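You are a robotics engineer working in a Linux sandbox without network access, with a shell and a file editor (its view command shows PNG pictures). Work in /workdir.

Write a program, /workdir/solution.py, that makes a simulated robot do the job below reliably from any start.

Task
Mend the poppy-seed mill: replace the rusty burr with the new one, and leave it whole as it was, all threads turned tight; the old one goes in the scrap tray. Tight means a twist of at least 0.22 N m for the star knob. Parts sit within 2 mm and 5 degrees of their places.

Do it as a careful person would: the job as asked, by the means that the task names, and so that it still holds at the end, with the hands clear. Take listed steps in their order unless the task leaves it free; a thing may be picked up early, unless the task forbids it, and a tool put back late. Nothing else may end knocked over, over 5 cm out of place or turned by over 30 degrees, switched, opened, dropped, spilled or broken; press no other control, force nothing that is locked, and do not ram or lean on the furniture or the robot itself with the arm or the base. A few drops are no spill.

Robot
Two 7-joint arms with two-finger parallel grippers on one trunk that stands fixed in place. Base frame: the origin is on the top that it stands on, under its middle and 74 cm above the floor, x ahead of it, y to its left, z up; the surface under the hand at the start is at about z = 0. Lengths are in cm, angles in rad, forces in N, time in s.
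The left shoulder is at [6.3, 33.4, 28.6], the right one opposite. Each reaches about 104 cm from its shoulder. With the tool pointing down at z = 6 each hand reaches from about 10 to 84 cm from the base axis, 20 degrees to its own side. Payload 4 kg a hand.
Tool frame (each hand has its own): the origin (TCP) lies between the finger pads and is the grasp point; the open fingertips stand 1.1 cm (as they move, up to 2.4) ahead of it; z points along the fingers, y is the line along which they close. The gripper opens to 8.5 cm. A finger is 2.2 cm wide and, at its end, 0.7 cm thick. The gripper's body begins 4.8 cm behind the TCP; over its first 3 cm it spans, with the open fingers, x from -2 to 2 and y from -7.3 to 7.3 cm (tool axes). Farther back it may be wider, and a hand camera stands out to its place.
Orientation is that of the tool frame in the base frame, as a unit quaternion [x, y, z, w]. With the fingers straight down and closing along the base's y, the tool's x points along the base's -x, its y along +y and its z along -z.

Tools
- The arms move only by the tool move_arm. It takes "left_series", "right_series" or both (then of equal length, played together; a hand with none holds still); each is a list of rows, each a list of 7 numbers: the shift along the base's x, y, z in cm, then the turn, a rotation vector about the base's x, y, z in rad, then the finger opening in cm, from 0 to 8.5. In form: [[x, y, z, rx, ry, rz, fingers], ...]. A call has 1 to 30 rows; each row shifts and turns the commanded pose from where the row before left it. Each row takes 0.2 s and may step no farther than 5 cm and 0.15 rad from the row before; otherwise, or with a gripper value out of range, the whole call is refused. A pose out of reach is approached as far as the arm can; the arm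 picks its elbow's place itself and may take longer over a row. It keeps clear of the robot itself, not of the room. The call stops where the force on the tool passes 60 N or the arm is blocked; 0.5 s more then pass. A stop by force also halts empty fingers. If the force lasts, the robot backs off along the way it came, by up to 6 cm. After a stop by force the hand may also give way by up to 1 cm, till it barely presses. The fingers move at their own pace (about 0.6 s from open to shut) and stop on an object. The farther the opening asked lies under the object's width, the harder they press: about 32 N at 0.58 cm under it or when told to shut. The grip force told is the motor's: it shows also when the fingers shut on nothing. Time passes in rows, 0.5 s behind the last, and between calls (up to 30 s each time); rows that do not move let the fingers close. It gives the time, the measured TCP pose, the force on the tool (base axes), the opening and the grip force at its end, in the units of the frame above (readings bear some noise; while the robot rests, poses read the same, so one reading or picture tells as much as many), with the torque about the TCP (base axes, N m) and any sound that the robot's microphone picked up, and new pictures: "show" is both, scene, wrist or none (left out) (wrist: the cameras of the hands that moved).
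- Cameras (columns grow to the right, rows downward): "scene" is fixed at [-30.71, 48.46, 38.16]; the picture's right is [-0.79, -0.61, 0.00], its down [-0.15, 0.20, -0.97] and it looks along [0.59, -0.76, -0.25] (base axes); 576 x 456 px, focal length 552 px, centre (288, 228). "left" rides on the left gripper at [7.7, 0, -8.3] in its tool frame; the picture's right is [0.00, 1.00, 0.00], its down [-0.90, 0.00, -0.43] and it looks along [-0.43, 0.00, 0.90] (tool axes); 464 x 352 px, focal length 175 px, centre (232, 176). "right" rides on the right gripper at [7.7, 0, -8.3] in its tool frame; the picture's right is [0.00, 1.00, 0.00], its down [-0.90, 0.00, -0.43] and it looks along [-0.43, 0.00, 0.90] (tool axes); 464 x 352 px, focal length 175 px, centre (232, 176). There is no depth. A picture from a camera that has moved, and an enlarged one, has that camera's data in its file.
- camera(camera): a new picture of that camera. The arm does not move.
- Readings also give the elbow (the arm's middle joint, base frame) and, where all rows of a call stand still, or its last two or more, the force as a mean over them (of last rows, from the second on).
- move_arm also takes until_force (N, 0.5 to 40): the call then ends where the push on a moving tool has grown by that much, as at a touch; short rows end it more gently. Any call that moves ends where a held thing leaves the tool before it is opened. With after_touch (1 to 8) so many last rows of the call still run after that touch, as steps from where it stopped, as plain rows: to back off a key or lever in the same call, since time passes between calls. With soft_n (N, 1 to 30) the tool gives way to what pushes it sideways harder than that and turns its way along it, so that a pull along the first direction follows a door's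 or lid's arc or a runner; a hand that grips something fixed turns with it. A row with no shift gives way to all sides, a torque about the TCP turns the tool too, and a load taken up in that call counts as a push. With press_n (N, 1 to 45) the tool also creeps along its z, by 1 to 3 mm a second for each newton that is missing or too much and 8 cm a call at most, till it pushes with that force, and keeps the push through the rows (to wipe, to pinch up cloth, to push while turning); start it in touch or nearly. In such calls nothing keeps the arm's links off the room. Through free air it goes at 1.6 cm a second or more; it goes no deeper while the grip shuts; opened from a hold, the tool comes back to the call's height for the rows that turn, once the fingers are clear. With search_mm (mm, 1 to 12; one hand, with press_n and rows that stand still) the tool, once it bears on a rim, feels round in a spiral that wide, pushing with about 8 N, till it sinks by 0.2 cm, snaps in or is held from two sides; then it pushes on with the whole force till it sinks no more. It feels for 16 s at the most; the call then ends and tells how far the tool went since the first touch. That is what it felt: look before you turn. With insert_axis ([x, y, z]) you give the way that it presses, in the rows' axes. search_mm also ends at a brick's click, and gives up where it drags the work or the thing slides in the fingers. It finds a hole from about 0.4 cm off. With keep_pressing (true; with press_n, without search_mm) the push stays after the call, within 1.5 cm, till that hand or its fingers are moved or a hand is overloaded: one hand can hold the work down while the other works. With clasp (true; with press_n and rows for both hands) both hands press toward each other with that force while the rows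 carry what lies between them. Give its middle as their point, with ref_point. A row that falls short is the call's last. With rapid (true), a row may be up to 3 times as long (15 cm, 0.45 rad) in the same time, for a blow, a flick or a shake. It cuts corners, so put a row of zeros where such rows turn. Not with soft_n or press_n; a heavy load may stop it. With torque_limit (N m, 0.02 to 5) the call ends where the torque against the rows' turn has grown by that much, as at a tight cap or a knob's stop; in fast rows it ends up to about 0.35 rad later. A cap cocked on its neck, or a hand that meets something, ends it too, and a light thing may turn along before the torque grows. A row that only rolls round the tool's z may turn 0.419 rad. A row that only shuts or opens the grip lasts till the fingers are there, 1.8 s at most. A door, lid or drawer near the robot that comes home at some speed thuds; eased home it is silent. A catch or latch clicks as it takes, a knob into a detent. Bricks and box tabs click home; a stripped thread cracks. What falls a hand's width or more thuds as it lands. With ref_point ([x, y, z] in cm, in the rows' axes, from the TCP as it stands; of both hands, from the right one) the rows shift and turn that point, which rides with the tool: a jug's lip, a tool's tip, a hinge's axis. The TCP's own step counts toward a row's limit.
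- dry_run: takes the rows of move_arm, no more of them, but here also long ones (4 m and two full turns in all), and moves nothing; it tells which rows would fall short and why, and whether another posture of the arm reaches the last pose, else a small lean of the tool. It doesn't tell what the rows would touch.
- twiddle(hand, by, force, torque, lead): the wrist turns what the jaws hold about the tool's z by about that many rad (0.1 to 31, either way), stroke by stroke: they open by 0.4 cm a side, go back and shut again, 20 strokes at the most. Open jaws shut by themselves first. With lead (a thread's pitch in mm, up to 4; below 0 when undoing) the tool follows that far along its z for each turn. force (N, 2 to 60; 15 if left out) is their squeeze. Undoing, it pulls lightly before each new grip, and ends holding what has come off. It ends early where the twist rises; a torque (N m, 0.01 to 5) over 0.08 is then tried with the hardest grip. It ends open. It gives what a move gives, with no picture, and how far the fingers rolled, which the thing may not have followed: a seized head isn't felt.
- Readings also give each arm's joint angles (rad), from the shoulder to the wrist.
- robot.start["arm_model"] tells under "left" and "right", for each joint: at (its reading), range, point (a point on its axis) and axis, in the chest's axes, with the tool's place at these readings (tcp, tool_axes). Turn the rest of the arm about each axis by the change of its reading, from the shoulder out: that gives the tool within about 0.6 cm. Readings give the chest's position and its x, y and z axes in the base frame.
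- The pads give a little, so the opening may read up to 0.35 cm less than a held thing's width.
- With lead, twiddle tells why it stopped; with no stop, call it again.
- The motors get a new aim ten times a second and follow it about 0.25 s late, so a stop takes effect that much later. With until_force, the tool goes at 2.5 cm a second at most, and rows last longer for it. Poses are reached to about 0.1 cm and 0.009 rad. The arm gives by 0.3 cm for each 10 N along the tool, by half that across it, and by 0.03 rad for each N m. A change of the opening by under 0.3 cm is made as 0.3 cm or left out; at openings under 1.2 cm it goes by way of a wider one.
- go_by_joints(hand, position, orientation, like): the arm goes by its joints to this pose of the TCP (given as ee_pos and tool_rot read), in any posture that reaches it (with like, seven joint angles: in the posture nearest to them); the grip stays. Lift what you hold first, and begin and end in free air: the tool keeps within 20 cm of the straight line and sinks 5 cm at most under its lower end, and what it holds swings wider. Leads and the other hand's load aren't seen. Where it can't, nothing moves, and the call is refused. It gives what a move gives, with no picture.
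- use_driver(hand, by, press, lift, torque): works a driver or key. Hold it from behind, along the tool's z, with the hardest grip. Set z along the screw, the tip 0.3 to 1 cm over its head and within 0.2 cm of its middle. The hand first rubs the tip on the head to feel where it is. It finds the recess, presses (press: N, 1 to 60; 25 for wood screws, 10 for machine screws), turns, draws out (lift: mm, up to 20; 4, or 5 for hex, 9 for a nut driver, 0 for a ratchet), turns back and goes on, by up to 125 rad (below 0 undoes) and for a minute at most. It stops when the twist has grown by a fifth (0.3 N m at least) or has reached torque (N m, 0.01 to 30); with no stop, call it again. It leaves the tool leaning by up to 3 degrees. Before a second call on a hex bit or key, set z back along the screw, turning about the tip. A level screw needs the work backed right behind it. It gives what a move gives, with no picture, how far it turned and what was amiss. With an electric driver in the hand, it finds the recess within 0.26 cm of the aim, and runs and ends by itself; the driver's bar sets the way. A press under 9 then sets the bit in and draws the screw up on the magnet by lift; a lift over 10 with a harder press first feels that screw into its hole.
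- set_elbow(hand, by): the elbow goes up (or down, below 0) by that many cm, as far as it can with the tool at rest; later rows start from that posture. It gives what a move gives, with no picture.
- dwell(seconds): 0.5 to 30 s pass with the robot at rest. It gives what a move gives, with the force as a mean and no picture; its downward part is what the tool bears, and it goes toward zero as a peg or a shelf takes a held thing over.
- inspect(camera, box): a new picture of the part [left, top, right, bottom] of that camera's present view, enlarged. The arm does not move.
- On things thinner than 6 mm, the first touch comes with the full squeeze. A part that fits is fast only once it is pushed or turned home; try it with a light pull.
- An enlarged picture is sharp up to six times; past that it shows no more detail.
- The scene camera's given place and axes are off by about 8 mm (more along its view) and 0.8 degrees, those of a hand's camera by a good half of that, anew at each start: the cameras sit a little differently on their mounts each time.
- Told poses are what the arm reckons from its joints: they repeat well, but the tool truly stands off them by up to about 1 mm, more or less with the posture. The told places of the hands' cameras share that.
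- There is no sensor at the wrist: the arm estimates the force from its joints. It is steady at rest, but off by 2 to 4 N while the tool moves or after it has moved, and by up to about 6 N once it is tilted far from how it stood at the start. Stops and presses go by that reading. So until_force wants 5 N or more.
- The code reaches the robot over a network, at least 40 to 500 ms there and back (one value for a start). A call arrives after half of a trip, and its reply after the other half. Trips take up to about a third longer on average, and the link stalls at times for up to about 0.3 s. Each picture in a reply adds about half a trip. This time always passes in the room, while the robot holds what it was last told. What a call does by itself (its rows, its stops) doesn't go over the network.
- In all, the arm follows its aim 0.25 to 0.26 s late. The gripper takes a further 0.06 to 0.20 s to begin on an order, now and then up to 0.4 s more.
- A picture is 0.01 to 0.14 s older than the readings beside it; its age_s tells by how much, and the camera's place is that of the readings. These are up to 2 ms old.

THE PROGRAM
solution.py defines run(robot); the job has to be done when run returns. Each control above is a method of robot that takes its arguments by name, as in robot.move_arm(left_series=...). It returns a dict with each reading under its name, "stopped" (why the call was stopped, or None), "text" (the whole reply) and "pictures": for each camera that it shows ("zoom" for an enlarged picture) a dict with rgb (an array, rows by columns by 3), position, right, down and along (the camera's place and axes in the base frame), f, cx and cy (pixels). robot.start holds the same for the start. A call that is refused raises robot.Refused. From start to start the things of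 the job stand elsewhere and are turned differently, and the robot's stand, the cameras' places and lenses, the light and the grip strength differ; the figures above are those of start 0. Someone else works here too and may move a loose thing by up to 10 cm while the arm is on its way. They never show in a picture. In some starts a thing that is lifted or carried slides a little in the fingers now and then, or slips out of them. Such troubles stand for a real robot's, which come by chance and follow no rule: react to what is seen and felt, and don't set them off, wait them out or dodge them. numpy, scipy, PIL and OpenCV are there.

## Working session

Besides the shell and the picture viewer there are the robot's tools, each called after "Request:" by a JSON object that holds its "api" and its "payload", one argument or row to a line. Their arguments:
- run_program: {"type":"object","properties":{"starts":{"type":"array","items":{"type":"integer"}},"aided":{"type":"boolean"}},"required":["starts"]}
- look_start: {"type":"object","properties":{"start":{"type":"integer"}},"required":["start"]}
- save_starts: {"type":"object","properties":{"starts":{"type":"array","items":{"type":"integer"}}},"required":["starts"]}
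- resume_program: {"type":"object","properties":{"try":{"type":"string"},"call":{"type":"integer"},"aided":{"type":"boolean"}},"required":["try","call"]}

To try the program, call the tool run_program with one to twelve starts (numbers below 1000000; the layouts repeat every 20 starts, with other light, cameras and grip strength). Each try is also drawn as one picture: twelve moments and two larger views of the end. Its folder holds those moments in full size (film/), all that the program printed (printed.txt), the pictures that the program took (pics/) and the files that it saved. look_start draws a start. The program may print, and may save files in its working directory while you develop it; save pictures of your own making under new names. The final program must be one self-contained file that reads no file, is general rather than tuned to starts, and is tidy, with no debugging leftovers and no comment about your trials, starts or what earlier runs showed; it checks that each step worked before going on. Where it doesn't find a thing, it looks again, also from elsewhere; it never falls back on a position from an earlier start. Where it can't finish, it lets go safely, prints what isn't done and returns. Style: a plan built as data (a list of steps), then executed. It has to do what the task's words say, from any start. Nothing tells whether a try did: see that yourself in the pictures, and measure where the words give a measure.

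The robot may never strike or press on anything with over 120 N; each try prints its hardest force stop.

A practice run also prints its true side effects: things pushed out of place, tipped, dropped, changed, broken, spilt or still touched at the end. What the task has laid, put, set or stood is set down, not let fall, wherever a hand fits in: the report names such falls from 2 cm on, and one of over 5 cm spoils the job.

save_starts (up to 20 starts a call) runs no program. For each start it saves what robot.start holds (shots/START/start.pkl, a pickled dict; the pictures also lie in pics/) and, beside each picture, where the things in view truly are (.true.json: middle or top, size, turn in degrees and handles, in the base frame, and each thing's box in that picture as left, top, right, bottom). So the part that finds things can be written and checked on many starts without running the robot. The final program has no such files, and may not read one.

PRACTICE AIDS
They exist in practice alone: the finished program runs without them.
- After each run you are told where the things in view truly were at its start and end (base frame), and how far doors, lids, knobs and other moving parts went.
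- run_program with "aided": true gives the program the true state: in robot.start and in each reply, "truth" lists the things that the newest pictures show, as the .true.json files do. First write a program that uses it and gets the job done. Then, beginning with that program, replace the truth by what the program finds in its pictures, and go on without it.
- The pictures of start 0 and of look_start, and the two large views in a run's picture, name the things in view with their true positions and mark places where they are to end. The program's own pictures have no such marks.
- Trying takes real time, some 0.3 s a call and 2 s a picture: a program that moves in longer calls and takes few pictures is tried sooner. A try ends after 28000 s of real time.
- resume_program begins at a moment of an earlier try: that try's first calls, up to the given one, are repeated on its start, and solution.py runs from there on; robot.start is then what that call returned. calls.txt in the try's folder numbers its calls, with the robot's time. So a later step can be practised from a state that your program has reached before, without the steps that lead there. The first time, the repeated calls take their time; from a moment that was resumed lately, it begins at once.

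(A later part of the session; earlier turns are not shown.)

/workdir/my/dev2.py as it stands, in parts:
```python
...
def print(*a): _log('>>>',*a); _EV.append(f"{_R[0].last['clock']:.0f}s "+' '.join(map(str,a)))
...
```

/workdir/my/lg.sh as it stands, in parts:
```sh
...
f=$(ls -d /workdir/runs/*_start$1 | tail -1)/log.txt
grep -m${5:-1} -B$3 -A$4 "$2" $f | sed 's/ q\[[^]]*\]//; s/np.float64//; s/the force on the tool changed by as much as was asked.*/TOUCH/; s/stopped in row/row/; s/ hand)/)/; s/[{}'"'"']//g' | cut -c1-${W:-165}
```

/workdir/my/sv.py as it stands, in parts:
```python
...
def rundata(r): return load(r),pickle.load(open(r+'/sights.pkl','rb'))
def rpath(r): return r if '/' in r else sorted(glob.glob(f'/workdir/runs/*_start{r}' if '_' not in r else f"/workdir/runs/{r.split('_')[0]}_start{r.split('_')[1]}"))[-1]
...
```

```bash
cd /workdir; cat my/src/58_crew.py my/src/42_arm.py; cat my/exp_drop.py
```

```text
# ---------------------------------------------------------------- getting the hands about

HEADINGS = np.radians(np.arange(0, 360, 15))
HIGH = 40.0  # a height from which an arm may go by its joints


class NoWay(Trouble):
    """No arm gets to a place."""


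class Crew:
    """Both arms: which of them is at work, and how it gets to where it is needed."""

    EASY = 2.0  # the cost of a route that needs no bettering

    def __init__(self, robot, bench):
        self.bench = bench
        self.arms = [Arm(robot, "left"), Arm(robot, "right")]
        self.arm, self.resting = self.arms[0], set()
        self.free_height = 0.0

    def other(self, arm):
        return self.arms[arm is self.arms[0]]

    def free_stop(self, poses, extra_cost=0.0):
        return Stop(np.array(poses)[:, None], finger_balls(Arm.OPEN), self.bench.posts(), extra_cost=extra_cost)

    def room(self, arms_in_the_way=()):
        balls = [rod_balls(start, end, radius, int(np.linalg.norm(np.subtract(start, end))) + 2)
                 for start, end, radius in MAST_RODS]
        balls += [rod_balls(arm.shoulder, arm.chain.points[0], 5.5, 15) for arm in self.arms]
        balls += [arm.chain.balls(arm.joints[None], finger_balls(arm.width))[0] for arm in arms_in_the_way]
        return Room(self.bench.heights(), np.concatenate(balls))

    def awkwardness(self):
        """For each cell of the table, how much speaks against working there."""
        reaches = [np.linalg.norm(CELLS - arm.shoulder[:2], axis=-1) for arm in self.arms]
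        elbow_room = self.room().distance[:, :, 14]
        return (0.2 * np.maximum(13 - elbow_room, 0) + 0.06 * np.maximum(21 - elbow_room, 0)
                + sum(0.1 * np.maximum(30 - reach, 0) + 0.03 * np.maximum(reach - 58, 0) for reach in reaches))

    def route(self, arm, planner, stops):
        """The best route from the arm's present posture or, with an empty hand, from an easier one."""
        routes = [planner.best([Route(0.0, arm.joints, arm.pose)], stops)]
        if not arm.holds and (routes[0] is None or routes[0].cost > self.EASY * len(stops)):
            postures = zip(*arm.chain.easy_postures(arm.shoulder + 42 * flat(-0.35 * arm.side) + HIGH * UP))
            routes.append(planner.best([Route(1.0, *posture, posture) for posture in postures], stops))
        return min(filter(None, routes), key=attrgetter("cost"), default=None)

    def go(self, arm, stops):
        """Brings an arm to the first of the stops, in a way that suits the later ones."""
        route = self.route(arm, Planner(arm.chain, self.room([self.other(arm)])), stops)
        if route is None:
            raise NoWay(f"the {arm.name} hand finds no way")
        self.resting.discard(arm)
        self.free_height = 0.0
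        way = route.way
        if route.fresh_start:
            high = at_height(arm.pose, max(HIGH, arm.pose[2]))
            arm.follow([high, high * (1, 1, 1, 1, 0)])
            arm.go_by_joints(*route.fresh_start)
            way = way + [0, 0, 0, 2 * np.pi * np.round((arm.pose[3] - route.fresh_start[1][3]) / (2 * np.pi)), 0]
        if not arm.follow(way):
            raise Trouble(f"the {arm.name} hand was stopped: {arm.stopped}")
        self.free_height = way[-1, 2] if arm is self.arm else 0.0

    def back_out(self, **options):
        """Raises the hand at work to the height from which it came down; tells whether it got there."""
        by = self.free_height - self.arm.pose[2]
        return by < 0.1 or self.arm.rise(by, **options)

    def choose(self, plans):
        """Sets to work the arm that does best with any of the plans (lists of stops), and returns that plan."""
        offers = []
        for arm in sorted(self.arms, key=lambda arm: arm is not self.arm):
            planner = Planner(arm.chain, self.room(self.resting - {arm}))
            for stops in plans:
                if route := self.route(arm, planner, stops):
                    offers.append((route.cost / len(stops) + 0.5 * (arm in self.resting), arm, stops))
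            if self.other(arm) in self.resting and offers and min(offers, key=itemgetter(0))[0] < self.EASY:
                break
        if not offers:
            raise NoWay("neither hand finds a way")
        _, self.arm, stops = min(offers, key=itemgetter(0))
        self.rest(self.other(self.arm))
        return stops

    def rest(self, arm):
        if arm not in self.resting:
            self.go(arm, [self.free_stop(pose_at((32, 45 * arm.side, 40), HEADINGS[[0, 2, -2]]))])
            self.resting.add(arm)


# ---------------------------------------------------------------- driving an arm

class Trouble(Exception):
    """A step didn't go as it should."""


def tool_frame(pose):
    return Frame(pose[:3], tool_axes(pose))


class Arm:
    """One arm: its latest readings, the pose that it was last told, and its motions."""

    MAX_ROWS = 30
    OPEN = 8.5

    def __init__(self, robot, name):
        self.robot, self.name = robot, name
        self.chain = Chain(robot.start["arm_model"][name], np.array(robot.start["chest position"]))
        self.shoulder = self.chain.points[0] * (1, 1, 0)
        self.side = np.sign(self.shoulder[1])
        self.opening = self.OPEN
        self.note(robot.start)
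        self.aim = self.tool

    def note(self, reply):
        self.joints = np.array(reply[f"{self.name}_joint angles"])
        self.tool = Frame(np.array(reply[f"{self.name}_ee_pos"]),
                          Rotation.from_quat(reply[f"{self.name}_tool_rot"]).as_matrix())
        self.twist = reply[f"{self.name}_ft_torque"][2]
        self.width = reply[f"{self.name}_gripper_width"]
        self.squeeze = reply[f"{self.name}_finger_force"]
        self.stopped = reply["stopped"]

    @property
    def pose(self):
        return pose_of(self.aim.place, self.aim.axes)

    @property
    def holds(self):
        return self.opening == 0 and self.width > 0.8 and self.squeeze > 5

    def follow(self, way, pace=3.0, turn_pace=0.13, **options):
        """Goes through poses whose headings run on from the present one; tells whether it got there."""
        poses = [self.pose]
        for goal in way:
            start = poses[-1]
            count = max(np.linalg.norm(goal[:3] - start[:3]) / pace, np.linalg.norm(goal[3:] - start[3:]) / turn_pace)
            if count > 0.01 or len(way) == 1:
                poses.extend(np.linspace(start, goal, max(1, int(np.ceil(count - 1e-6))) + 1)[1:])
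        return all(self.play(np.array(poses[first:first + self.MAX_ROWS]), **options)
                   for first in range(1, len(poses), self.MAX_ROWS))

    def play(self, poses, **options):
        """Makes one call with a row for each pose. Raises Trouble where the load is lost."""
        held = self.holds
        places = np.vstack([self.aim.place, poses[:, :3]])
        axes = np.concatenate([self.aim.axes[None], tool_axes(poses)])
        turns = Rotation.from_matrix(axes[1:] @ axes[:-1].transpose(0, 2, 1)).as_rotvec()
        rows = np.column_stack([np.diff(places, axis=0), turns, np.full(len(poses), self.opening)])
        self.note(self.robot.move_arm(**{f"{self.name}_series": rows.tolist()}, **options))
        if not self.stopped and "press_n" not in options and np.linalg.norm(self.tool.place - places[-1]) > 1.0:
            self.stopped = "it fell short"
        self.aim = self.tool if self.stopped or "press_n" in options else Frame(places[-1], axes[-1])
        if held and (not self.holds or "left the tool" in (self.stopped or "")):
            raise Trouble("it slipped out of the fingers")
        return not self.stopped

    def move_to(self, pose, **options):
        heading = self.pose[3]
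        return self.follow([np.array([*pose[:3], heading + wrap(pose[3] - heading), pose[4]])], **options)

    def rise(self, by, **options):
        return self.follow([raised(self.pose, by)], **options)

    def settle_at(self, pose, point=(0, 0, 0)):
        """Goes to a nearby pose in free air, and corrects what the readings show to be left at a point of the tool."""
        arrived = self.move_to(pose, pace=1.0)
        for _ in range(3):
            if not arrived or np.linalg.norm((self.tool.outer(point) - self.aim.outer(point)) * (1, 1, 0.5)) < 0.05:
                break
            turn = Rotation.from_matrix(self.tool.axes @ self.aim.axes.T).as_rotvec()
            self.aim = self.aim.moved(0.6 * (self.tool.place - self.aim.place), 0.6 * turn)
            arrived = self.move_to(pose)
        return arrived

    def set_fingers(self, opening):
        self.opening = opening
        self.note(self.robot.move_arm(**{f"{self.name}_series": [[0, 0, 0, 0, 0, 0, opening]]}))

    def twiddle(self, **options):
        self.note(self.robot.twiddle(hand=self.name, **options))
        self.aim = self.tool
        self.opening = 0.0 if self.squeeze > 5 else self.width

    def go_by_joints(self, joints, pose):
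        orientation = Rotation.from_matrix(tool_axes(pose)).as_quat()
        self.note(self.robot.go_by_joints(hand=self.name, position=pose[:3].tolist(), orientation=orientation.tolist(),
                                          like=joints.tolist()))
        self.aim = self.tool

    def dwell(self, seconds):
        self.note(self.robot.dwell(seconds=seconds))


# ================= dev: injected drops
_bring=Job.bring; _done=set(); _rng=[None]
P_DROP=0.6
def _b(self,part,destination,landmark=None):
    R=_R[0]
    if _rng[0] is None: _rng[0]=np.random.default_rng(int(R.start['pictures']['left']['rgb'].sum()))
    rng=_rng[0]; arm=self.arm
    if R.tag not in _done:
        _done.add(R.tag)
        if rng.random()<P_DROP:
            grip=self.bench.own_frame(part)
            if rng.random()<0.35:
                route=self.crew.route(arm,Planner(arm.chain,self.crew.room([self.crew.other(arm)])),[destination(part,grip)])
                if route is None: return _bring(self,part,destination,landmark)
                self.crew.free_height=0; way=route.way; arm.follow(way[:1]); u=rng.uniform(0.15,0.75); mid=arm.pose+u*(way[1]-arm.pose)
                for _ in range(8):
                    if np.hypot(*(mid[:2]-self.bench.frame(MILL).place[:2]))>12: break
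                    u=rng.uniform(0.05,0.95); mid=arm.pose+u*(way[1]-arm.pose)
                d=unit((way[1]-arm.pose)[:3]+1e-6)
                arm.follow([mid-np.r_[d*3,0,0]]); w=arm.width+1.2
                rows=[[*(d*2.5),0,0,0,w]]*3; mode='carry'
            else:
                self.crew.go(arm,[self.over_table(part,grip)]); self.crew.free_height=0
                lean=arm.pose[4]; to=lean-1.15 if lean>0.3 else 1.2
                p=arm.pose.copy(); p[4]=to; p[2]+=2; arm.follow([p]); w=arm.width+1.5
                rows=[[0,0,0,0,0,0,w]]*2; mode='tilt'
            f=self.bench.frame(part)
            arm.note(arm.robot.move_arm(**{arm.name+'_series':rows})); arm.aim=arm.tool
            arm.set_fingers(0)
            print('INJECT',mode,part.name,np.round(f.place).tolist())
            raise Trouble('injected slip')
    return _bring(self,part,destination,landmark)
Job.bring=_b
_put=Bench.put
def _p(self,thing,frame,carrier=None):
    was=self.knows(thing); _put(self,thing,frame,carrier)
    if not was and isinstance(thing,Part) and thing in self.last_seen: print('  found',thing.name,np.round(frame.place).tolist(),'tilt',round(np.degrees(frame.tilt)))
Bench.put=_p
```

```bash
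cd /workdir; for s in 502 503 504 508 509 513 518 519; do echo "== $s"; grep "^>>>" runs/020_start$s/log.txt | grep -v "injected slip" | cut -c5-120 | awk '{if($0==p){c++}else{if(p!="")print p (c>1?" x"c:""); p=$0;c=1}}END{print p}' | tail -16; done
```

```text
== 502
INJECT tilt star knob [29.0, -1.0, 10.0]
  found star knob [30.0, -1.0, 1.0] tilt 56
INJECT tilt hopper [36.0, -27.0, 14.0]
set the hopper aside: the left hand was stopped: it fell short x5
Not done: set the hopper aside; lay the rusty burr in the scrap tray; seat the new burr; put the hopper back; put th
== 503
INJECT carry hopper [43.0, 10.0, 28.0]
  found hopper [39.0, 5.0, 5.0] tilt 0
set the hopper aside: the hopper doesn't show where it should
  found hopper [37.0, 3.0, 5.0] tilt 0
set the hopper aside: the hopper has moved
set the hopper aside: the fingers didn't shut on the hopper
set the hopper aside: the hopper doesn't show where it should
  found hopper [36.0, 2.0, 5.0] tilt 0
set the hopper aside: the hopper doesn't show where it should
Not done: set the hopper aside; lay the rusty burr in the scrap tray; seat the new burr; put the hopper back; put th
== 504
INJECT tilt brass collar [52.0, 9.0, 11.0]
  found brass collar [49.0, 8.0, -0.0] tilt 0
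INJECT tilt new burr [58.0, 11.0, 10.0]
  found new burr [55.0, 5.0, 0.0] tilt 0
seat the new burr: the new burr can't go on the spindle in this grip
seat the new burr: the new burr doesn't show where it should
  found new burr [32.0, -19.0, 3.0] tilt 131
seat the new burr: the new burr doesn't show where it should
  found new burr [32.0, -19.0, 3.0] tilt 131
seat the new burr: the new burr doesn't show where it should
  found new burr [32.0, -19.0, 3.0] tilt 131
seat the new burr: the new burr doesn't show where it should
Not done: seat the new burr; put the hopper back; put the brass collar back; start the star knob on its thread; turn
== 508
INJECT carry star knob [34.0, -5.0, 21.0]
  found star knob [40.0, -38.0, 3.0] tilt 180
unscrew the star knob and set it aside: the star knob doesn't lift off
unscrew the star knob and set it aside: the star knob doesn't stand on the table x2
unscrew the star knob and set it aside: neither hand finds a way x2
Not done: unscrew the star knob and set it aside; set the brass collar aside; set the hopper aside; lay the rusty bu
== 509
  found new burr [19.0, -12.0, 8.0] tilt 94
seat the new burr: the new burr has moved
seat the new burr: the new burr doesn't show where it should
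  found new burr [32.0, -20.0, 0.0] tilt 0
INJECT carry hopper [47.0, 8.0, 21.0]
  found hopper [27.0, 5.0, 5.0] tilt 83
put the hopper back: the hopper doesn't lift off
  found hopper [26.0, 4.0, 5.0] tilt 82
put the hopper back: the hopper doesn't show where it should
  found hopper [26.0, 4.0, 5.0] tilt 81
put the hopper back: the hopper doesn't show where it should
  found hopper [26.0, 4.0, 4.0] tilt 82
put the hopper back: the hopper doesn't show where it should
  found hopper [26.0, 4.0, 5.0] tilt 81
put the hopper back: the hopper doesn't show where it should
Not done: put the hopper back; put the brass collar back; start the star knob on its thread; turn the star knob tigh
== 513
  found new burr [53.0, 15.0, 3.0] tilt 175
seat the new burr: the new burr doesn't stand on the table x2
seat the new burr: the new burr doesn't touch down where it should
  found new burr [40.0, 16.0, 0.0] tilt 0
INJECT carry hopper [32.0, -1.0, 21.0]
  found hopper [41.0, 16.0, 0.0] tilt 0
put the hopper back: the hopper doesn't show where it should
  found hopper [41.0, 16.0, 0.0] tilt 0
put the hopper back: the hopper doesn't show where it should
  found hopper [41.0, 16.0, 0.0] tilt 0
put the hopper back: the hopper doesn't show where it should
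  found hopper [41.0, 16.0, -0.0] tilt 0
put the hopper back: the hopper doesn't show where it should
  found hopper [41.0, 16.0, 0.0] tilt 0
put the hopper back: the hopper doesn't show where it should
Not done: put the hopper back; put the brass collar back; start the star knob on its thread; turn the star knob tigh
== 518
unscrew the star knob and set it aside: the star knob has moved
unscrew the star knob and set it aside: the star knob doesn't stand on the table
unscrew the star knob and set it aside: the star knob doesn't show where it should
  found star knob [36.0, 17.0, 1.0] tilt 60
INJECT carry brass collar [30.0, 1.0, 21.0]
  found brass collar [33.0, 2.0, -0.0] tilt 0
INJECT tilt hopper [50.0, 14.0, 14.0]
  found hopper [52.0, 10.0, -0.0] tilt 0
INJECT carry new burr [10.0, -15.0, 21.0]
  found new burr [14.0, -15.0, 0.0] tilt 0
INJECT tilt hopper [50.0, 14.0, 14.0]
  found hopper [52.0, 12.0, -0.0] tilt 0
INJECT tilt brass collar [36.0, 12.0, 11.0]
  found brass collar [46.0, 4.0, 1.0] tilt 90
put the brass collar back: neither hand finds a way x5
Not done: put the brass collar back; start the star knob on its thread; turn the star knob tight; check that the rus
== 519
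  found star knob [33.0, 26.0, 2.0] tilt 179
unscrew the star knob and set it aside: the star knob doesn't show where it should
  found star knob [37.0, -0.0, 0.0] tilt 0
INJECT carry brass collar [32.0, -7.0, 21.0]
  found brass collar [33.0, -6.0, -0.0] tilt 0
INJECT tilt new burr [32.0, -15.0, 10.0]
  found new burr [30.0, -20.0, 3.0] tilt 179
seat the new burr: the new burr doesn't stand on the table
seat the new burr: the new burr doesn't show where it should
  found new burr [28.0, -18.0, 3.0] tilt 134
seat the new burr: the new burr doesn't show where it should
  found new burr [28.0, -18.0, 3.0] tilt 132
seat the new burr: the new burr doesn't show where it should
  found new burr [28.0, -18.0, 3.0] tilt 132
seat the new burr: the new burr doesn't show where it should
Not done: seat the new burr; put the hopper back; put the brass collar back; start the star knob on its thread; turn
```

```bash
cd /workdir; f=runs/020_start504/log.txt; n=$(grep -n "can't go on the spindle" $f | head -1 | cut -d: -f1); sed -n "$((n-22)),$((n+50))p" $f | grep -v route | sed 's/ q\[[^]]*\]//; s/np.float64//; s/the force on the tool changed by as much as was asked.*/TOUCH/' | cut -c1-150
```

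```text
    NEAR new burr [56.0, 6.0] -> 0.57 [55.3, 5.7, 2.8] tilt 178
    S66 p60 new burr loose g1 merit 0.19 at [58.06, -12.56, 0.0] tilt 0.0 TRUE [55.2, 5.7, 1.4] tilt 180 yaw -58.0 0.2s
    S67 p60 new burr loose g1 merit 0.23 at [57.84, -12.73, 0.0] tilt 0.0 TRUE [55.2, 5.7, 1.4] tilt 180 yaw -58.0 0.2s
    S68 p60 new burr loose g49 merit 0.26 at [57.43, -12.39, 2.92] tilt 91.1 TRUE [55.2, 5.7, 1.4] tilt 180 yaw -58.0 1.2s
    NEAR new burr [57.0, -11.0] -> 0.16 [57.8, -12.7, 0.0] tilt 0
    S69 p61 new burr loose g1 merit 0.26 at [24.77, 10.23, 0.4] tilt 0.0 TRUE [55.2, 5.7, 1.4] tilt 180 yaw -58.0 0.3s
    S70 p61 new burr loose g1 merit 0.24 at [24.76, 10.22, 0.4] tilt 0.0 TRUE [55.2, 5.7, 1.4] tilt 180 yaw -58.0 0.2s
    S71 p61 new burr loose g49 merit 0.37 at [27.23, 9.75, 3.14] tilt 134.1 TRUE [55.2, 5.7, 1.4] tilt 180 yaw -58.0 1.4s
    NEAR new burr [24.5, 9.0] -> 0.31 [27.2, 9.7, 3.1] tilt 134
    S72 p62 new burr loose g1 merit 0.00 at [38.97, 19.47, 0.0] tilt 0.0 TRUE [55.2, 5.7, 1.4] tilt 180 yaw -58.0 0.1s
    S73 p62 new burr loose g1 merit 0.00 at [38.77, 19.27, 0.0] tilt 0.0 TRUE [55.2, 5.7, 1.4] tilt 180 yaw -58.0 0.1s
    S74 p62 new burr loose g49 merit 0.38 at [41.22, 18.6, 2.66] tilt 86.3 TRUE [55.2, 5.7, 1.4] tilt 180 yaw -58.0 0.9s
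    NEAR new burr [39.5, 18.0] -> 0.08 [41.2, 18.6, 2.7] tilt 86
  #150 556.2 move l  -> [55.63, 6.26, 9.24] h-128 l29 F[-0.8, -2.6, 2.1] Tz0.06 w7.71/0  
  #151 559.6 move l {'until_force': 12} -> [55.57, 6.17, 3.45] h-128 l29 F[-0.9, -3.2, 3.4] Tz0.14 w7.71/0  
    S75 p63 new burr loose g1 merit 0.70 at [55.17, 5.8, 2.88] tilt 168.4 TRUE [55.2, 5.7, 1.4] tilt 180 yaw -58.0 0.2s
  #153 561.6 move l  -> [55.64, 6.21, 3.56] h-135 l29 F[0.3, -2.1, 2.4] Tz0.15 w7.71/0  
  #154 562.8 move l  -> [55.64, 6.2, 3.46] h-135 l29 F[-0.3, -1.9, 2.7] Tz0.2 w7.71/0  
  #155 563.9 move l  -> [55.75, 6.1, 3.43] h-135 l28 F[-2.9, -1.2, 3.0] Tz0.41 w7.71/0  
  #156 565.1 move l  -> [55.76, 6.23, 3.57] h-135 l29 F[0.0, -1.7, 2.5] Tz0.26 w7.71/0  
  #157 567.2 move l  -> [55.78, 6.21, 3.56] h-135 l29 F[-1.0, -2.4, 1.6] Tz0.21 w5.6/31  
  #158 570.5 move l {'until_force': 15} -> [55.72, 6.21, 9.34] h-135 l29 F[-1.5, -1.8, -4.2] Tz0.15 w5.6/31  
>>> seat the new burr: the new burr can't go on the spindle in this grip
  #159 575.5 move l  -> [31.74, -20.63, 10.92] h-150 l-28 F[0.0, -0.7, -1.3] Tz0.08 w5.6/30  
    S76 p64 new burr hand g1 merit 0.95 at [32.19, -20.28, 9.65] tilt 122.3 TRUE [32.9, -19.9, 9.1] tilt 123 yaw -67.0 0.2s
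  #161 577.5 move l  -> [31.79, -20.65, 10.87] h-150 l-28 F[0.3, -1.7, -1.1] Tz0.15 w5.6/31  
  #162 580.7 move l {'until_force': 8} -> [31.76, -20.61, 5.73] h-150 l-28 F[0.6, -2.5, -1.3] Tz0.25 w5.6/31  
  #163 584.9 move l {'until_force': 6} -> [31.68, -20.69, 3.97] h-150 l-28 F[1.3, -0.6, -0.3] Tz0.04 w5.56/30 stopped in row 16 (left hand): TOUCH
  #164 586.2 move l  -> [31.73, -20.71, 4.02] h-150 l-28 F[1.2, -1.4, 1.4] Tz0.09 w7.04/0  
  #165 588.9 move l  -> [31.68, -20.71, 10.93] h-150 l-28 F[1.0, -1.8, -1.6] Tz0.1 w7.04/0  
    S77 p65 new burr loose g1 merit 0.66 at [31.52, -19.09, 2.73] tilt 129.8 TRUE [32.7, -19.1, 1.9] tilt 134 yaw -70.0 0.2s
  #167 598.9 move l  -> [31.99, -19.02, 10.79] h25 l-0 F[-0.3, -2.6, 2.1] Tz0.3 w7.76/0  
    S78 p66 new burr loose g1 merit 0.22 at [32.71, -18.35, 2.73] tilt 130.8 TRUE [32.7, -19.1, 1.9] tilt 134 yaw -70.0 0.2s
    S79 p67 new burr mill g1 merit 0.27 at [31.74, -5.68, 7.11] tilt 0.0 TRUE [32.7, -19.1, 1.9] tilt 134 yaw -70.0 0.2s
    S80 p69 new burr loose g1 merit 0.18 at [33.52, -18.66, -0.0] tilt 0.0 TRUE [32.7, -19.1, 1.9] tilt 134 yaw -70.0 0.3s
    S81 p69 new burr loose g1 merit 0.19 at [33.55, -18.76, -0.0] tilt 0.0 TRUE [32.7, -19.1, 1.9] tilt 134 yaw -70.0 0.2s
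    S82 p69 new burr loose g49 merit 0.46 at [33.09, -18.98, 2.68] tilt 90.3 TRUE [32.7, -19.1, 1.9] tilt 134 yaw -70.0 1.4s
    NEAR new burr [32.5, -19.0] -> 0.39 [33.1, -19.0, 2.7] tilt 90
    S83 p70 new burr loose g1 merit 0.00 at [26.14, -5.08, 1.7] tilt 0.0 TRUE [32.7, -19.1, 1.9] tilt 134 yaw -70.0 0.1s
    S84 p70 new burr loose g1 merit 0.28 at [25.91, -5.77, 1.7] tilt 0.0 TRUE [32.7, -19.1, 1.9] tilt 134 yaw -70.0 0.1s
    S85 p70 new burr loose g49 merit 0.46 at [28.53, -5.39, 4.52] tilt 134.3 TRUE [32.7, -19.1, 1.9] tilt 134 yaw -70.0 0.9s
    S86 p70 new burr loose g1 merit 0.19 at [29.14, -7.76, 4.9] tilt 0.0 TRUE [32.7, -19.1, 1.9] tilt 134 yaw -70.0 0.2s
    S87 p70 new burr loose g1 merit 0.18 at [29.14, -7.78, 4.9] tilt 0.0 TRUE [32.7, -19.1, 1.9] tilt 134 yaw -70.0 0.2s
    S88 p70 new burr loose g49 merit 0.33 at [28.55, -9.34, 7.54] tilt 89.3 TRUE [32.7, -19.1, 1.9] tilt 134 yaw -70.0 1.3s
    NEAR new burr [24.5, -4.5] -> 0.28 [28.6, -9.3, 7.5] tilt 89
    S89 p71 new burr loose g1 merit 0.24 at [36.06, -8.02, 4.9] tilt 0.0 TRUE [32.7, -19.1, 1.9] tilt 134 yaw -70.0 0.3s
    S90 p71 new burr loose g1 merit 0.26 at [36.3, -8.17, 4.9] tilt 0.0 TRUE [32.7, -19.1, 1.9] tilt 134 yaw -70.0 0.2s
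    S91 p71 new burr loose g49 merit 0.45 at [35.36, -9.13, 7.71] tilt 132.8 TRUE [32.7, -19.1, 1.9] tilt 134 yaw -70.0 1.3s
    NEAR new burr [35.5, -5.5] -> 0.35 [35.4, -9.1, 7.7] tilt 133
    S92 p72 new burr loose g1 merit 0.11 at [50.56, -29.52, 0.0] tilt 0.0 TRUE [32.7, -19.1, 1.9] tilt 134 yaw -70.0 0.2s
    S93 p72 new burr loose g1 merit 0.14 at [50.59, -29.49, 0.0] tilt 0.0 TRUE [32.7, -19.1, 1.9] tilt 134 yaw -70.0 0.1s
    S94 p72 new burr loose g49 merit 0.32 at [50.14, -29.37, 2.82] tilt 131.1 TRUE [32.7, -19.1, 1.9] tilt 134 yaw -70.0 0.9s
    NEAR new burr [49.5, -28.5] -> 0.21 [50.1, -29.4, 2.8] tilt 131
>>> seat the new burr: the new burr doesn't show where it should
  #175 616.0 move l  -> [27.1, -19.18, 27.65] h0 l20 F[0.6, -0.8, 2.1] Tz0.2 w8.53/0  
    S95 p73 new burr mill g1 merit 0.23 at [31.72, -5.68, 8.02] tilt 0.0 TRUE [32.7, -19.1, 1.9] tilt 134 yaw -70.0 0.2s
    S96 p75 new burr loose g1 merit 0.25 at [32.49, -19.1, 0.0] tilt 0.0 TRUE [32.7, -19.1, 1.9] tilt 134 yaw -70.0 0.2s
    S97 p75 new burr loose g1 merit 0.25 at [32.5, -19.04, 0.0] tilt 0.0 TRUE [32.7, -19.1, 1.9] tilt 134 yaw -70.0 0.2s
    S98 p75 new burr loose g49 merit 0.42 at [31.62, -19.19, 2.74] tilt 132.5 TRUE [32.7, -19.1, 1.9] tilt 134 yaw -70.0 1.1s
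    NEAR new burr [33.0, -19.0] -> 0.36 [31.6, -19.2, 2.7] tilt 132
    S99 p76 new burr loose g1 merit 0.29 at [29.58, 10.81, 0.4] tilt 0.0 TRUE [32.7, -19.1, 1.9] tilt 134 yaw -70.0 0.3s
    S100 p76 new burr loose g1 merit 0.30 at [29.47, 10.99, 0.4] tilt 0.0 TRUE [32.7, -19.1, 1.9] tilt 134 yaw -70.0 0.3s
    S101 p76 new burr loose g49 merit 0.42 at [29.09, 9.64, 3.2] tilt 134.1 TRUE [32.7, -19.1, 1.9] tilt 134 yaw -70.0 1.6s
    NEAR new burr [30.0, 10.0] -> 0.35 [29.1, 9.6, 3.2] tilt 134
```

```bash
cd /workdir; cat my/sv.py; python3 my/sv.py my/a.png 4 020_504:67 020_504:75 020_504:77 020_504:78 020_504:82 020_504:98 020_504:65 020_504:76; cat my/src/50_view.py my/src/40_shapes.py
```

```text
"""sight viewer/replayer: python3 my/sv.py out.png cols run:k ..."""
import sys,glob,pickle,os,functools
sys.path.insert(0,'/workdir/my'); from data import load,pic
_src=''.join(open(f).read() for f in sorted(glob.glob('/workdir/my/src/*.py')))
_fn='/tmp/all_%d.py'%os.getpid(); open(_fn,'w').write(_src); exec(compile(_src,_fn,'exec'))
from PIL import Image
TH={t.name:t for t in(MILL,TRAY,KNOB,COLLAR,HOPPER,OLD_BURR,NEW_BURR)}
@functools.cache
def rundata(r): return load(r),pickle.load(open(r+'/sights.pkl','rb'))
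def rpath(r): return r if '/' in r else sorted(glob.glob(f'/workdir/runs/*_start{r}' if '_' not in r else f"/workdir/runs/{r.split('_')[0]}_start{r.split('_')[1]}"))[-1]
def solids(l,width): return [(hand_shape(width) if n=='hand' else TH[n].shape,Frame(p,a)) for n,p,a in l]
def getsight(r,k):
    m,S=rundata(rpath(r)); s=S[k]; x=m[s['index']]
    v=View(pic(x),s['mount'],s['colour'],solids(s['blockers'],s['width']))
    return s,x,v,solids(s['body'],0)
def draw(view,so,col=(0,255,0),img=None,k=1):
    if img is None: img=np.clip(view.smooth,0,255).astype(np.uint8).copy()
    p=view.contour(so)[0]
    for u in view.pixels(p): cv2.circle(img,tuple(np.round(u*16).astype(int).tolist()),14,col,-1,cv2.LINE_AA,4)
    return img
def grid(imgs,out,cols=4):
    h=max(i.shape[0] for i in imgs); w=max(i.shape[1] for i in imgs); rows=(len(imgs)+cols-1)//cols
    W=np.zeros((rows*h,cols*w,3),np.uint8)
    for k,i in enumerate(imgs): W[k//cols*h:k//cols*h+i.shape[0],k%cols*w:k%cols*w+i.shape[1]]=i
    Image.fromarray(W).save(out)
def label(img,t): cv2.putText(img,t,(4,16),0,0.5,(255,255,0),1,cv2.LINE_AA); return img
if __name__=='__main__':
    ims=[]
    for a in sys.argv[3:]:
        r,k=a.split(':'); s,x,v,body=getsight(r,int(k))
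        ims.append(label(draw(v,placed(body,Frame(*s['frame']))),f"{a} {s['thing']} {s['merit']:.2f} {np.round(s['frame'][0],1)}"))
    grid(ims,sys.argv[1],int(sys.argv[2]))

# ---------------------------------------------------------------- pictures

FAINT_EDGE = 0.035  # change of colour for each pixel, as a share of the brightness

COLOURS = {  # ranges of greenness, warmth and lightness, as logarithms of ratios to the table's colour
    "table": ((-0.05, 0.07), (-0.1, 0.1), (-1.1, 0.7)),
    "wood": ((-0.16, 0.04), (0.14, 0.55), (-1.6, 0.7)),
    "brass": ((-0.03, 1.0), (0.22, 2.0), (-2.5, 1.0)),
    "red": ((-1.5, -0.2), (0.1, 1.5), (-3.0, 0.5)),
    "rust": ((-0.55, -0.11), (0.2, 0.8), (-3.0, 0.5)),
    "grey": ((-0.25, -0.06), (-0.16, 0.14), (-1.3, 1.5)),
    "black": ((-0.3, 0.0), (-0.2, 0.2), (-4.0, -0.35))}


class View:
    """A picture, and its camera in the base frame."""

    def __init__(self, picture, mount, table_colour, blockers):
        self.smooth = cv2.GaussianBlur(picture["rgb"].astype(np.float32), (0, 0), 0.8)
        self.table_colour = table_colour
        self.told = Frame(np.array(picture["position"]), np.array([picture[k] for k in ("right", "down", "along")]).T)
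        self.focal, self.centre = picture["f"], np.array([picture["cx"], picture["cy"]]) - 0.5
        self.size = np.array(self.smooth.shape[1::-1])
        self.blockers = blockers
        self.remount(mount)

    def remount(self, mount):
        """Corrects the camera's told place by a shift and a turn along its own axes."""
        self.camera = self.told.times(Frame(mount[:3], Rotation.from_rotvec(mount[3:]).as_matrix()))

    def pixels(self, points):
        seen = self.camera.inner(points)
        return self.centre + self.focal * seen[..., :2] / np.maximum(seen[..., 2:], 0.1)

    def scale(self, points):
        """Pixels for each cm at these points."""
        return self.focal / np.maximum(self.camera.inner(points)[..., 2], 0.1)

    def covers(self, pixels, margin=3):
        return ((pixels > margin) & (pixels < self.size - 1 - margin)).all(-1)

    def shows(self, points, solids=()):
        """Which points lie in the picture with nothing known in front of them."""
        shown = self.covers(self.pixels(points))
        for shape, frame in (*solids, *self.blockers):
            shown[shown] = ~shape.hides(frame.inner(points[shown]), frame.inner(self.camera.place))
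        return shown

    def contour(self, solids):
        """The edges of solids that should show: points, their normals in the picture, and their shares of the length."""
        points, steps = [], []
        for shape, frame in solids:
            own_points, own_steps = shape.contour(frame.inner(self.camera.place), alone=len(solids) == 1)
            points.append(frame.outer(own_points))
            steps.append(own_steps @ frame.axes.T)
        points, steps = np.concatenate(points), np.concatenate(steps)
        shown = self.shows(points, solids)
        along = self.pixels(points[shown] + 0.01 * steps[shown]) - self.pixels(points[shown]) + 1e-9
        lengths = np.linalg.norm(along, axis=1)
        return points[shown], unit(along[:, ::-1] * (1, -1)), lengths / lengths.sum()

    @staticmethod
    def sample(image, pixels):
        """Values of an image at a two-dimensional array of pixels."""
        return cv2.remap(image, pixels.astype(np.float32), None, cv2.INTER_LINEAR, borderMode=cv2.BORDER_REPLICATE)

    @cached_property
    def colours(self):
        """For each colour's name, how well each pixel has it (0 to 1)."""
        red, green, blue = np.log((self.smooth + 3) / (self.table_colour + 3)).transpose(2, 0, 1)
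        tones = green - (red + blue) / 2, (red - blue) / 2, (red + green + blue) / 3
        return {name: np.prod([np.clip(0.5 + np.minimum(tone - low, high - tone) / soft, 0, 1)
                               for tone, (low, high), soft in zip(tones, ranges, (0.04, 0.06, 0.3))], 0, np.float32)
                for name, ranges in COLOURS.items()}

    def colour_at(self, name, points):
        """How well a two-dimensional array of points shows a colour; 0 outside the picture."""
        pixels = self.pixels(points)
        return self.sample(self.colours[name], pixels) * self.covers(pixels, 0)

    @cached_property
    def grain(self):
        """The direction of edges (cosine and sine of twice its angle), fading where they are faint."""
        light = self.smooth.mean(2, keepdims=True) + 25
        across, down = (cv2.Scharr(self.smooth, -1, *order, scale=1 / 32) / light for order in ((1, 0), (0, 1)))
        xx, yy, xy = (across ** 2).sum(2), (down ** 2).sum(2), (across * down).sum(2)
        strongest = cv2.dilate(xx + yy, np.ones((5, 5))) + FAINT_EDGE ** 2
        return np.dstack([xx - yy, 2 * xy]) / strongest[..., None]

    def edges_near(self, pixels, normals, spread):
        """How far along its normal the best edge lies from each pixel, and how clear it is (0 to 1)."""
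        steps = np.arange(-(count := int(5 * spread) + 6), count + 1) / 2
        profile = self.sample(self.smooth, pixels[:, None] + steps[:, None] * normals[:, None])
        slope = np.linalg.norm(ndimage.gaussian_filter1d(profile, 1.2, axis=1, order=1), axis=2) * 2
        clear = slope / (profile.mean(2) + 25)
        peak = (slope[:, 1:-1] > slope[:, :-2]) & (slope[:, 1:-1] >= slope[:, 2:])
        best = (peak * np.sqrt(clear[:, 1:-1]) * np.exp(-0.5 * (steps[1:-1] / spread) ** 2)).argmax(1) + 1
        rows = np.arange(len(pixels))
        before, at, after = (slope[rows, best + k] for k in (-1, 0, 1))
        offsets = steps[best] + np.clip((after - before) / (4 * at - 2 * before - 2 * after + 1e-6), -1, 1) / 2
        return offsets, peak[rows, best - 1] * clear[rows, best] ** 2 / (clear[rows, best] ** 2 + FAINT_EDGE ** 2)

# ---------------------------------------------------------------- shapes of the things

@dataclass(frozen=True)
class Frame:
    """Where a thing is: the middle of its underside, and its axes as columns."""

    place: np.ndarray
    axes: np.ndarray

    @staticmethod
    def at(place, heading=0.0, tilt=0.0, spin=0.0):
        return Frame(np.asarray(place, float), Rotation.from_euler("ZYZ", [heading, tilt, spin]).as_matrix())

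    @property
    def heading(self):
        return np.arctan2(self.axes[1, 0], self.axes[0, 0])

    @property
    def tilt(self):
        return np.arccos(np.clip(self.axes[2, 2], -1, 1))

    def outer(self, points):
        return np.asarray(points, float) @ self.axes.T + self.place

    def inner(self, points):
        return (points - self.place) @ self.axes

    def times(self, other):
        return Frame(self.outer(other.place), self.axes @ other.axes)

    def inverse(self):
        return Frame(-self.place @ self.axes, self.axes.T)

    def moved(self, shift, turn=(0, 0, 0), about=(0, 0, 0)):
        """Shifted and turned along the base's axes, the turn being about a point of its own."""
        axes = Rotation.from_rotvec(turn).as_matrix() @ self.axes
        return Frame(self.place + shift + (self.axes - axes) @ about, axes)


def ring(radius, z, lobes=0.0):
    """A closed round edge; `lobes` is the depth of six notches in it."""
    angle = np.arange(62) * np.pi / 30
    radius = radius - lobes * np.sin(3 * angle) ** 2
    return np.column_stack([radius * np.cos(angle), radius * np.sin(angle), z + 0 * angle])


def line(start, end, count=16):
    return np.linspace(start, end, count + 2)


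def square(half_x, half_y, z, corner):
    """The four straight edges of a rectangle with rounded corners."""
    return ([line((s * half_x, corner - half_y, z), (s * half_x, half_y - corner, z)) for s in (-1, 1)]
            + [line((corner - half_x, s * half_y, z), (half_x - corner, s * half_y, z)) for s in (-1, 1)])


class Shape:
    """A solid of turned sections (colour, outline in radius and z) and blocks (colour, low, high corner),
    with the edges that show in a picture. Those of its `handle` are sought only when it is looked for alone."""

    CELL = 0.04

    def __init__(self, sections=(), blocks=(), edges=(), handle=(), period=0.0):
        self.blocks = [(colour, np.array(low), np.array(high)) for colour, low, high in blocks]
        self.period = period
        self.edges, self.handle = edges, handle
        self.walls = np.array([[*a, *b] for _, outline in sections for a, b in zip(outline, outline[1:])
                               if abs(a[1] - b[1]) > 0.7]).reshape(-1, 4)
        self.filled = np.zeros((500, 200), np.uint8)
        for _, outline in sections:
            cv2.fillPoly(self.filled, [np.round(np.array(outline) / self.CELL).astype(np.int32)], 1)
        self.filled = cv2.erode(self.filled, np.ones((3, 3), np.uint8))
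        self.filled[0] = 0
        self.skin, self.colours = self.paint(sections)
        self.middle = (self.skin.min(0) + self.skin.max(0)) / 2
        self.reach = np.linalg.norm(self.skin - self.middle, axis=1).max()

    def paint(self, sections, count=900):
        """Points strewn evenly over the surface, and their colours."""
        random = np.random.default_rng(0)
        faces = []
        for colour, outline in sections:
            for a, b in zip(np.array(outline), np.array(outline[1:])):
                radius, z = (a + random.random((count, 1)) * (b - a)).T
                angle = random.random(count) * 2 * np.pi
                points = np.column_stack([radius * np.cos(angle), radius * np.sin(angle), z])
                faces.append((np.pi * (a[0] + b[0]) * np.linalg.norm(b - a), colour, points))
        for colour, low, high in self.blocks:
            for axis in range(3):
                points = low + random.random((count, 3)) * (high - low)
                points[:, axis] = random.choice([low[axis], high[axis]], count)
                faces.append((2 * np.prod(np.delete(high - low, axis)), colour, points))
        total = sum(area for area, _, _ in faces)
        faces = [(colour, points[:int(count * area / total) + 1]) for area, colour, points in faces]
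        return np.concatenate([p for _, p in faces]), np.concatenate([[c] * len(p) for c, p in faces])

    def contains(self, points):
        row = np.clip(points[..., 2] / self.CELL + 0.5, 0, self.filled.shape[0] - 1).astype(int)
        column = np.minimum(np.hypot(points[..., 0], points[..., 1]) / self.CELL + 0.5, self.filled.shape[1] - 1)
        inside = self.filled[row, column.astype(int)] > 0
        for _, low, high in self.blocks:
            inside |= ((points > low + self.CELL) & (points < high - self.CELL)).all(-1)
        return inside

    def hides(self, points, eye):
        """Which points it hides from an eye; all in its own frame."""
        way = unit(eye - points)
        ahead = ((self.middle - points) * way).sum(1)
        miss = ((self.middle - points) ** 2).sum(1) - ahead ** 2
        near = (miss < self.reach ** 2) & (ahead > -self.reach)
        half = np.sqrt(self.reach ** 2 - miss[near])
        last = np.minimum(ahead[near] + half, np.linalg.norm(eye - points[near], axis=1))
        steps = np.linspace(np.maximum(ahead[near] - half, 0.1), last, int(self.reach * 14), axis=1)
        hidden = np.zeros(len(points), bool)
        hidden[near] = self.contains(points[near, None] + steps[..., None] * way[near, None]).any(1)
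        return hidden

    def contour(self, eye, alone):
        """Points on its edges and on the outlines of its round walls as an eye sees them, and the steps between."""
        edges = [*self.edges, *self.handle * alone]
        for r0, z0, r1, z1 in self.walls:
            cosine = (r0 + (r1 - r0) * (eye[2] - z0) / (z1 - z0)) / (np.hypot(*eye[:2]) + 1e-6)
            for side in (-1, 1) if abs(cosine) < 0.9 else ():
                out = flat(np.arctan2(eye[1], eye[0]) + side * np.arccos(cosine))
                edges.append(line(r0 * out + z0 * UP, r1 * out + z1 * UP, 5))
        return (np.concatenate([edge[1:-1] for edge in edges]),
                np.concatenate([(edge[2:] - edge[:-2]) / 2 for edge in edges]))
```

View /workdir/my/a.png

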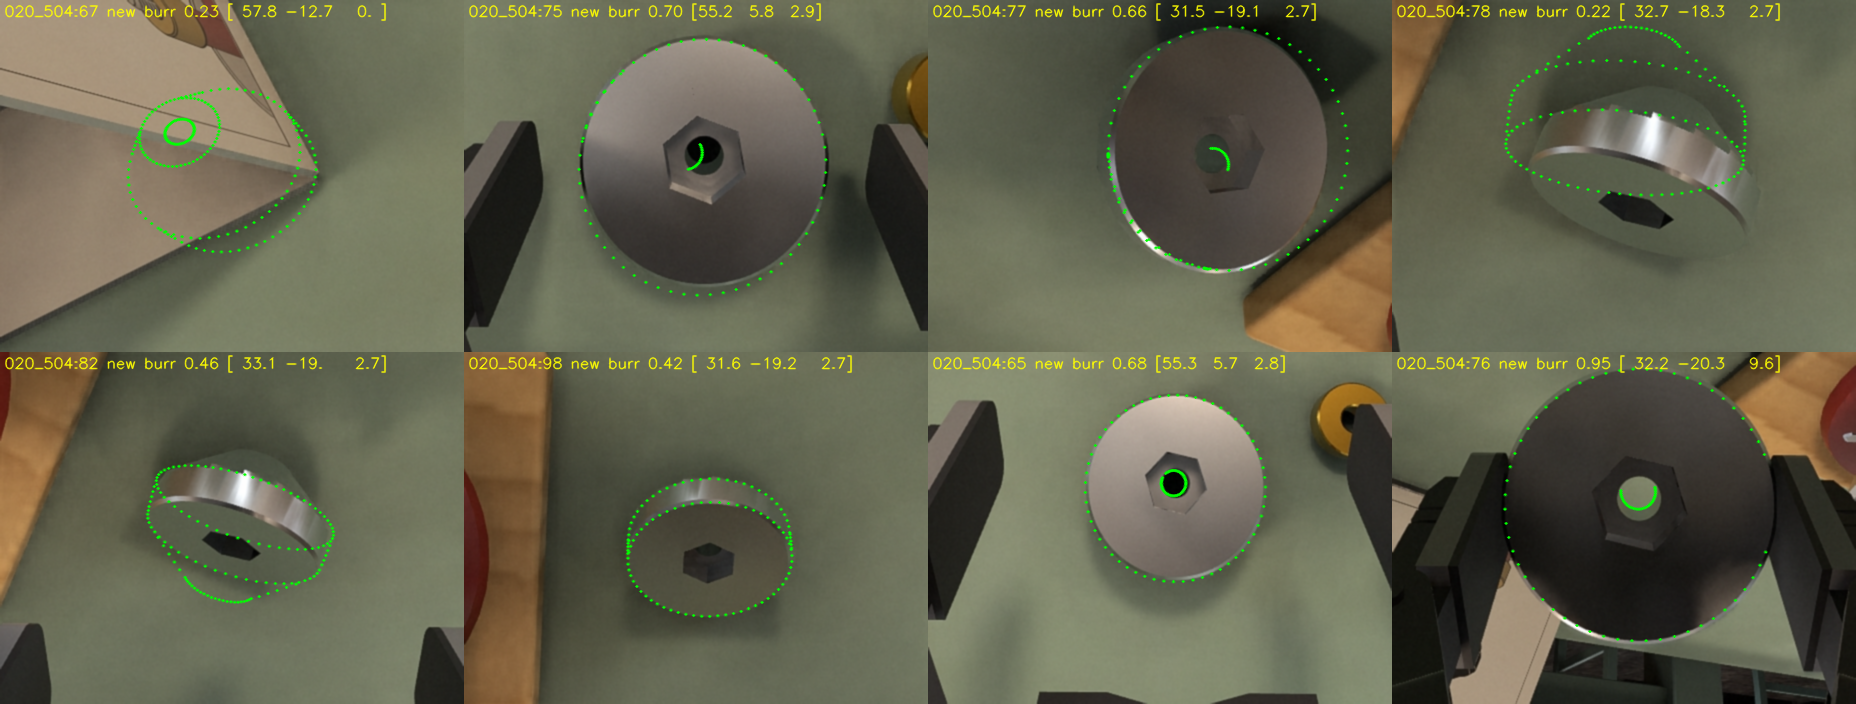

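```bash
cd /workdir; for s in 502 503 509 513; do f=runs/020_start$s/log.txt; n=$(grep -n "INJECT .* hopper" $f | tail -1 | cut -d: -f1); echo == $s; sed -n "$n,\$p" $f | grep "hopper loose g48\|hopper hand" | head -7 | cut -c1-140; done; python3 - <<'E'
import sys; sys.path.insert(0,'my')
from sv import *
m,S=rundata(rpath('020_513'))
for s in S[::-1]:
    if s['thing']=='hopper' and s['truth']: print(s['truth']); break
E
```

```text
== 502
    S107 p75 hopper loose g48 merit 0.35 at [38.91, -29.91, 4.25] tilt 81.5 TRUE [41.9, -33.0, 4.2] tilt 43 yaw -61.0 1.9s
    S110 p76 hopper loose g48 merit 0.44 at [18.25, -6.77, 9.5] tilt 84.6 TRUE [41.9, -33.0, 4.2] tilt 43 yaw -61.0 1.5s
    S113 p77 hopper loose g48 merit 0.28 at [47.77, -19.79, 4.39] tilt 82.1 TRUE [41.9, -33.0, 4.2] tilt 43 yaw -61.0 1.7s
    S116 p78 hopper loose g48 merit 0.26 at [62.13, 7.56, 4.56] tilt 81.7 TRUE [41.9, -33.0, 4.2] tilt 43 yaw -61.0 1.3s
    S120 p81 hopper loose g48 merit 0.44 at [39.87, -26.87, 4.27] tilt 80.4 TRUE [41.9, -33.0, 4.2] tilt 43 yaw -61.0 1.7s
    S123 p82 hopper loose g48 merit 0.35 at [21.5, -14.85, 9.27] tilt 82.3 TRUE [41.9, -33.0, 4.2] tilt 43 yaw -61.0 1.8s
    S126 p83 hopper loose g48 merit 0.15 at [38.35, 29.72, 4.37] tilt 81.4 TRUE [41.9, -33.0, 4.2] tilt 43 yaw -61.0 1.5s
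== 503
    S55 p48 hopper loose g48 merit 0.10 at [45.95, 31.83, 4.38] tilt 82.1 TRUE [26.2, 21.6, 3.2] tilt 144 yaw 177.0 1.9s
    S58 p49 hopper loose g48 merit 0.29 at [33.77, 0.34, 9.33] tilt 82.3 TRUE [26.2, 21.6, 3.2] tilt 144 yaw 177.0 2.1s
    S62 p52 hopper loose g48 merit 0.22 at [31.71, 18.12, 4.37] tilt 82.0 TRUE [26.2, 21.6, 3.2] tilt 144 yaw 177.0 1.7s
    S65 p54 hopper loose g48 merit 0.10 at [33.94, 37.97, 4.47] tilt 81.2 TRUE [26.2, 21.6, 3.2] tilt 144 yaw 177.0 1.9s
    S68 p55 hopper loose g48 merit 0.39 at [31.3, 44.38, 4.12] tilt 76.3 TRUE [26.2, 21.6, 3.2] tilt 144 yaw 177.0 1.3s
    S72 p58 hopper loose g48 merit 0.38 at [27.52, 17.5, 4.35] tilt 80.0 TRUE [26.2, 21.6, 3.2] tilt 144 yaw 177.0 1.4s
    S75 p59 hopper loose g48 merit 0.29 at [36.27, 5.92, 9.25] tilt 82.2 TRUE [26.2, 21.6, 3.2] tilt 144 yaw 177.0 1.8s
== 509
    S246 p156 hopper loose g48 merit 0.59 at [27.27, 4.12, 4.63] tilt 83.6 TRUE [29.5, 9.0, 3.1] tilt 82 yaw 124.0 2.1s
    S249 p157 hopper loose g48 merit 0.09 at [32.05, 23.28, 4.64] tilt 83.6 TRUE [29.5, 9.0, 3.1] tilt 82 yaw 124.0 2.0s
    S252 p159 hopper loose g48 merit 0.27 at [33.15, 37.03, 4.27] tilt 80.9 TRUE [29.5, 9.0, 3.1] tilt 82 yaw 124.0 1.8s
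    S256 p162 hopper loose g48 merit 0.63 at [27.07, 4.54, 4.71] tilt 83.2 TRUE [29.5, 9.0, 3.1] tilt 82 yaw 124.0 2.1s
    S259 p164 hopper loose g48 merit 0.11 at [41.34, 32.32, 4.62] tilt 83.2 TRUE [29.5, 9.0, 3.1] tilt 82 yaw 124.0 2.1s
    S262 p165 hopper loose g48 merit 0.26 at [32.77, 37.36, 4.77] tilt 84.7 TRUE [29.5, 9.0, 3.1] tilt 82 yaw 124.0 1.8s
    S267 p169 hopper loose g48 merit 0.49 at [28.54, 5.56, 4.43] tilt 80.5 TRUE [29.5, 9.0, 3.1] tilt 82 yaw 124.0 1.9s
== 513
    S185 p128 hopper loose g48 merit 0.40 at [45.77, 18.35, 4.22] tilt 80.2 TRUE [41.9, 19.5, 3.2] tilt 144 yaw 54.0 1.4s
    S188 p129 hopper loose g48 merit 0.40 at [58.96, -16.36, 4.35] tilt 81.8 TRUE [41.9, 19.5, 3.2] tilt 144 yaw 54.0 1.9s
    S191 p130 hopper loose g48 merit 0.34 at [42.64, -28.02, 4.56] tilt 83.5 TRUE [41.9, 19.5, 3.2] tilt 144 yaw 54.0 1.9s
    S194 p131 hopper loose g48 merit 0.22 at [27.15, -11.61, 6.34] tilt 84.0 TRUE [41.9, 19.5, 3.2] tilt 144 yaw 54.0 2.2s
    S198 p134 hopper loose g48 merit 0.54 at [45.42, 17.9, 3.91] tilt 78.1 TRUE [41.9, 19.5, 3.2] tilt 144 yaw 54.0 1.5s
    S201 p136 hopper loose g48 merit 0.12 at [29.09, 22.08, 4.34] tilt 79.8 TRUE [41.9, 19.5, 3.2] tilt 144 yaw 54.0 1.9s
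    S204 p137 hopper loose g48 merit 0.35 at [26.46, 32.96, 4.53] tilt 83.3 TRUE [41.9, 19.5, 3.2] tilt 144 yaw 54.0 1.3s
{'name': 'hopper with crank', 'centre': [41.9, 19.5, 3.2], 'size': [13.8, 8.4, 9.6], 'yaw': 54.0, 'tilt': 144, 'foot_top_z': [-4.2, 10.7]}
```

```bash
cd /workdir; python3 my/sv.py my/a.png 4 020_513:185 020_513:198 020_503:72 020_503:62 020_509:246 020_509:256 020_502:107 020_502:120
```

```text
(no output)
```

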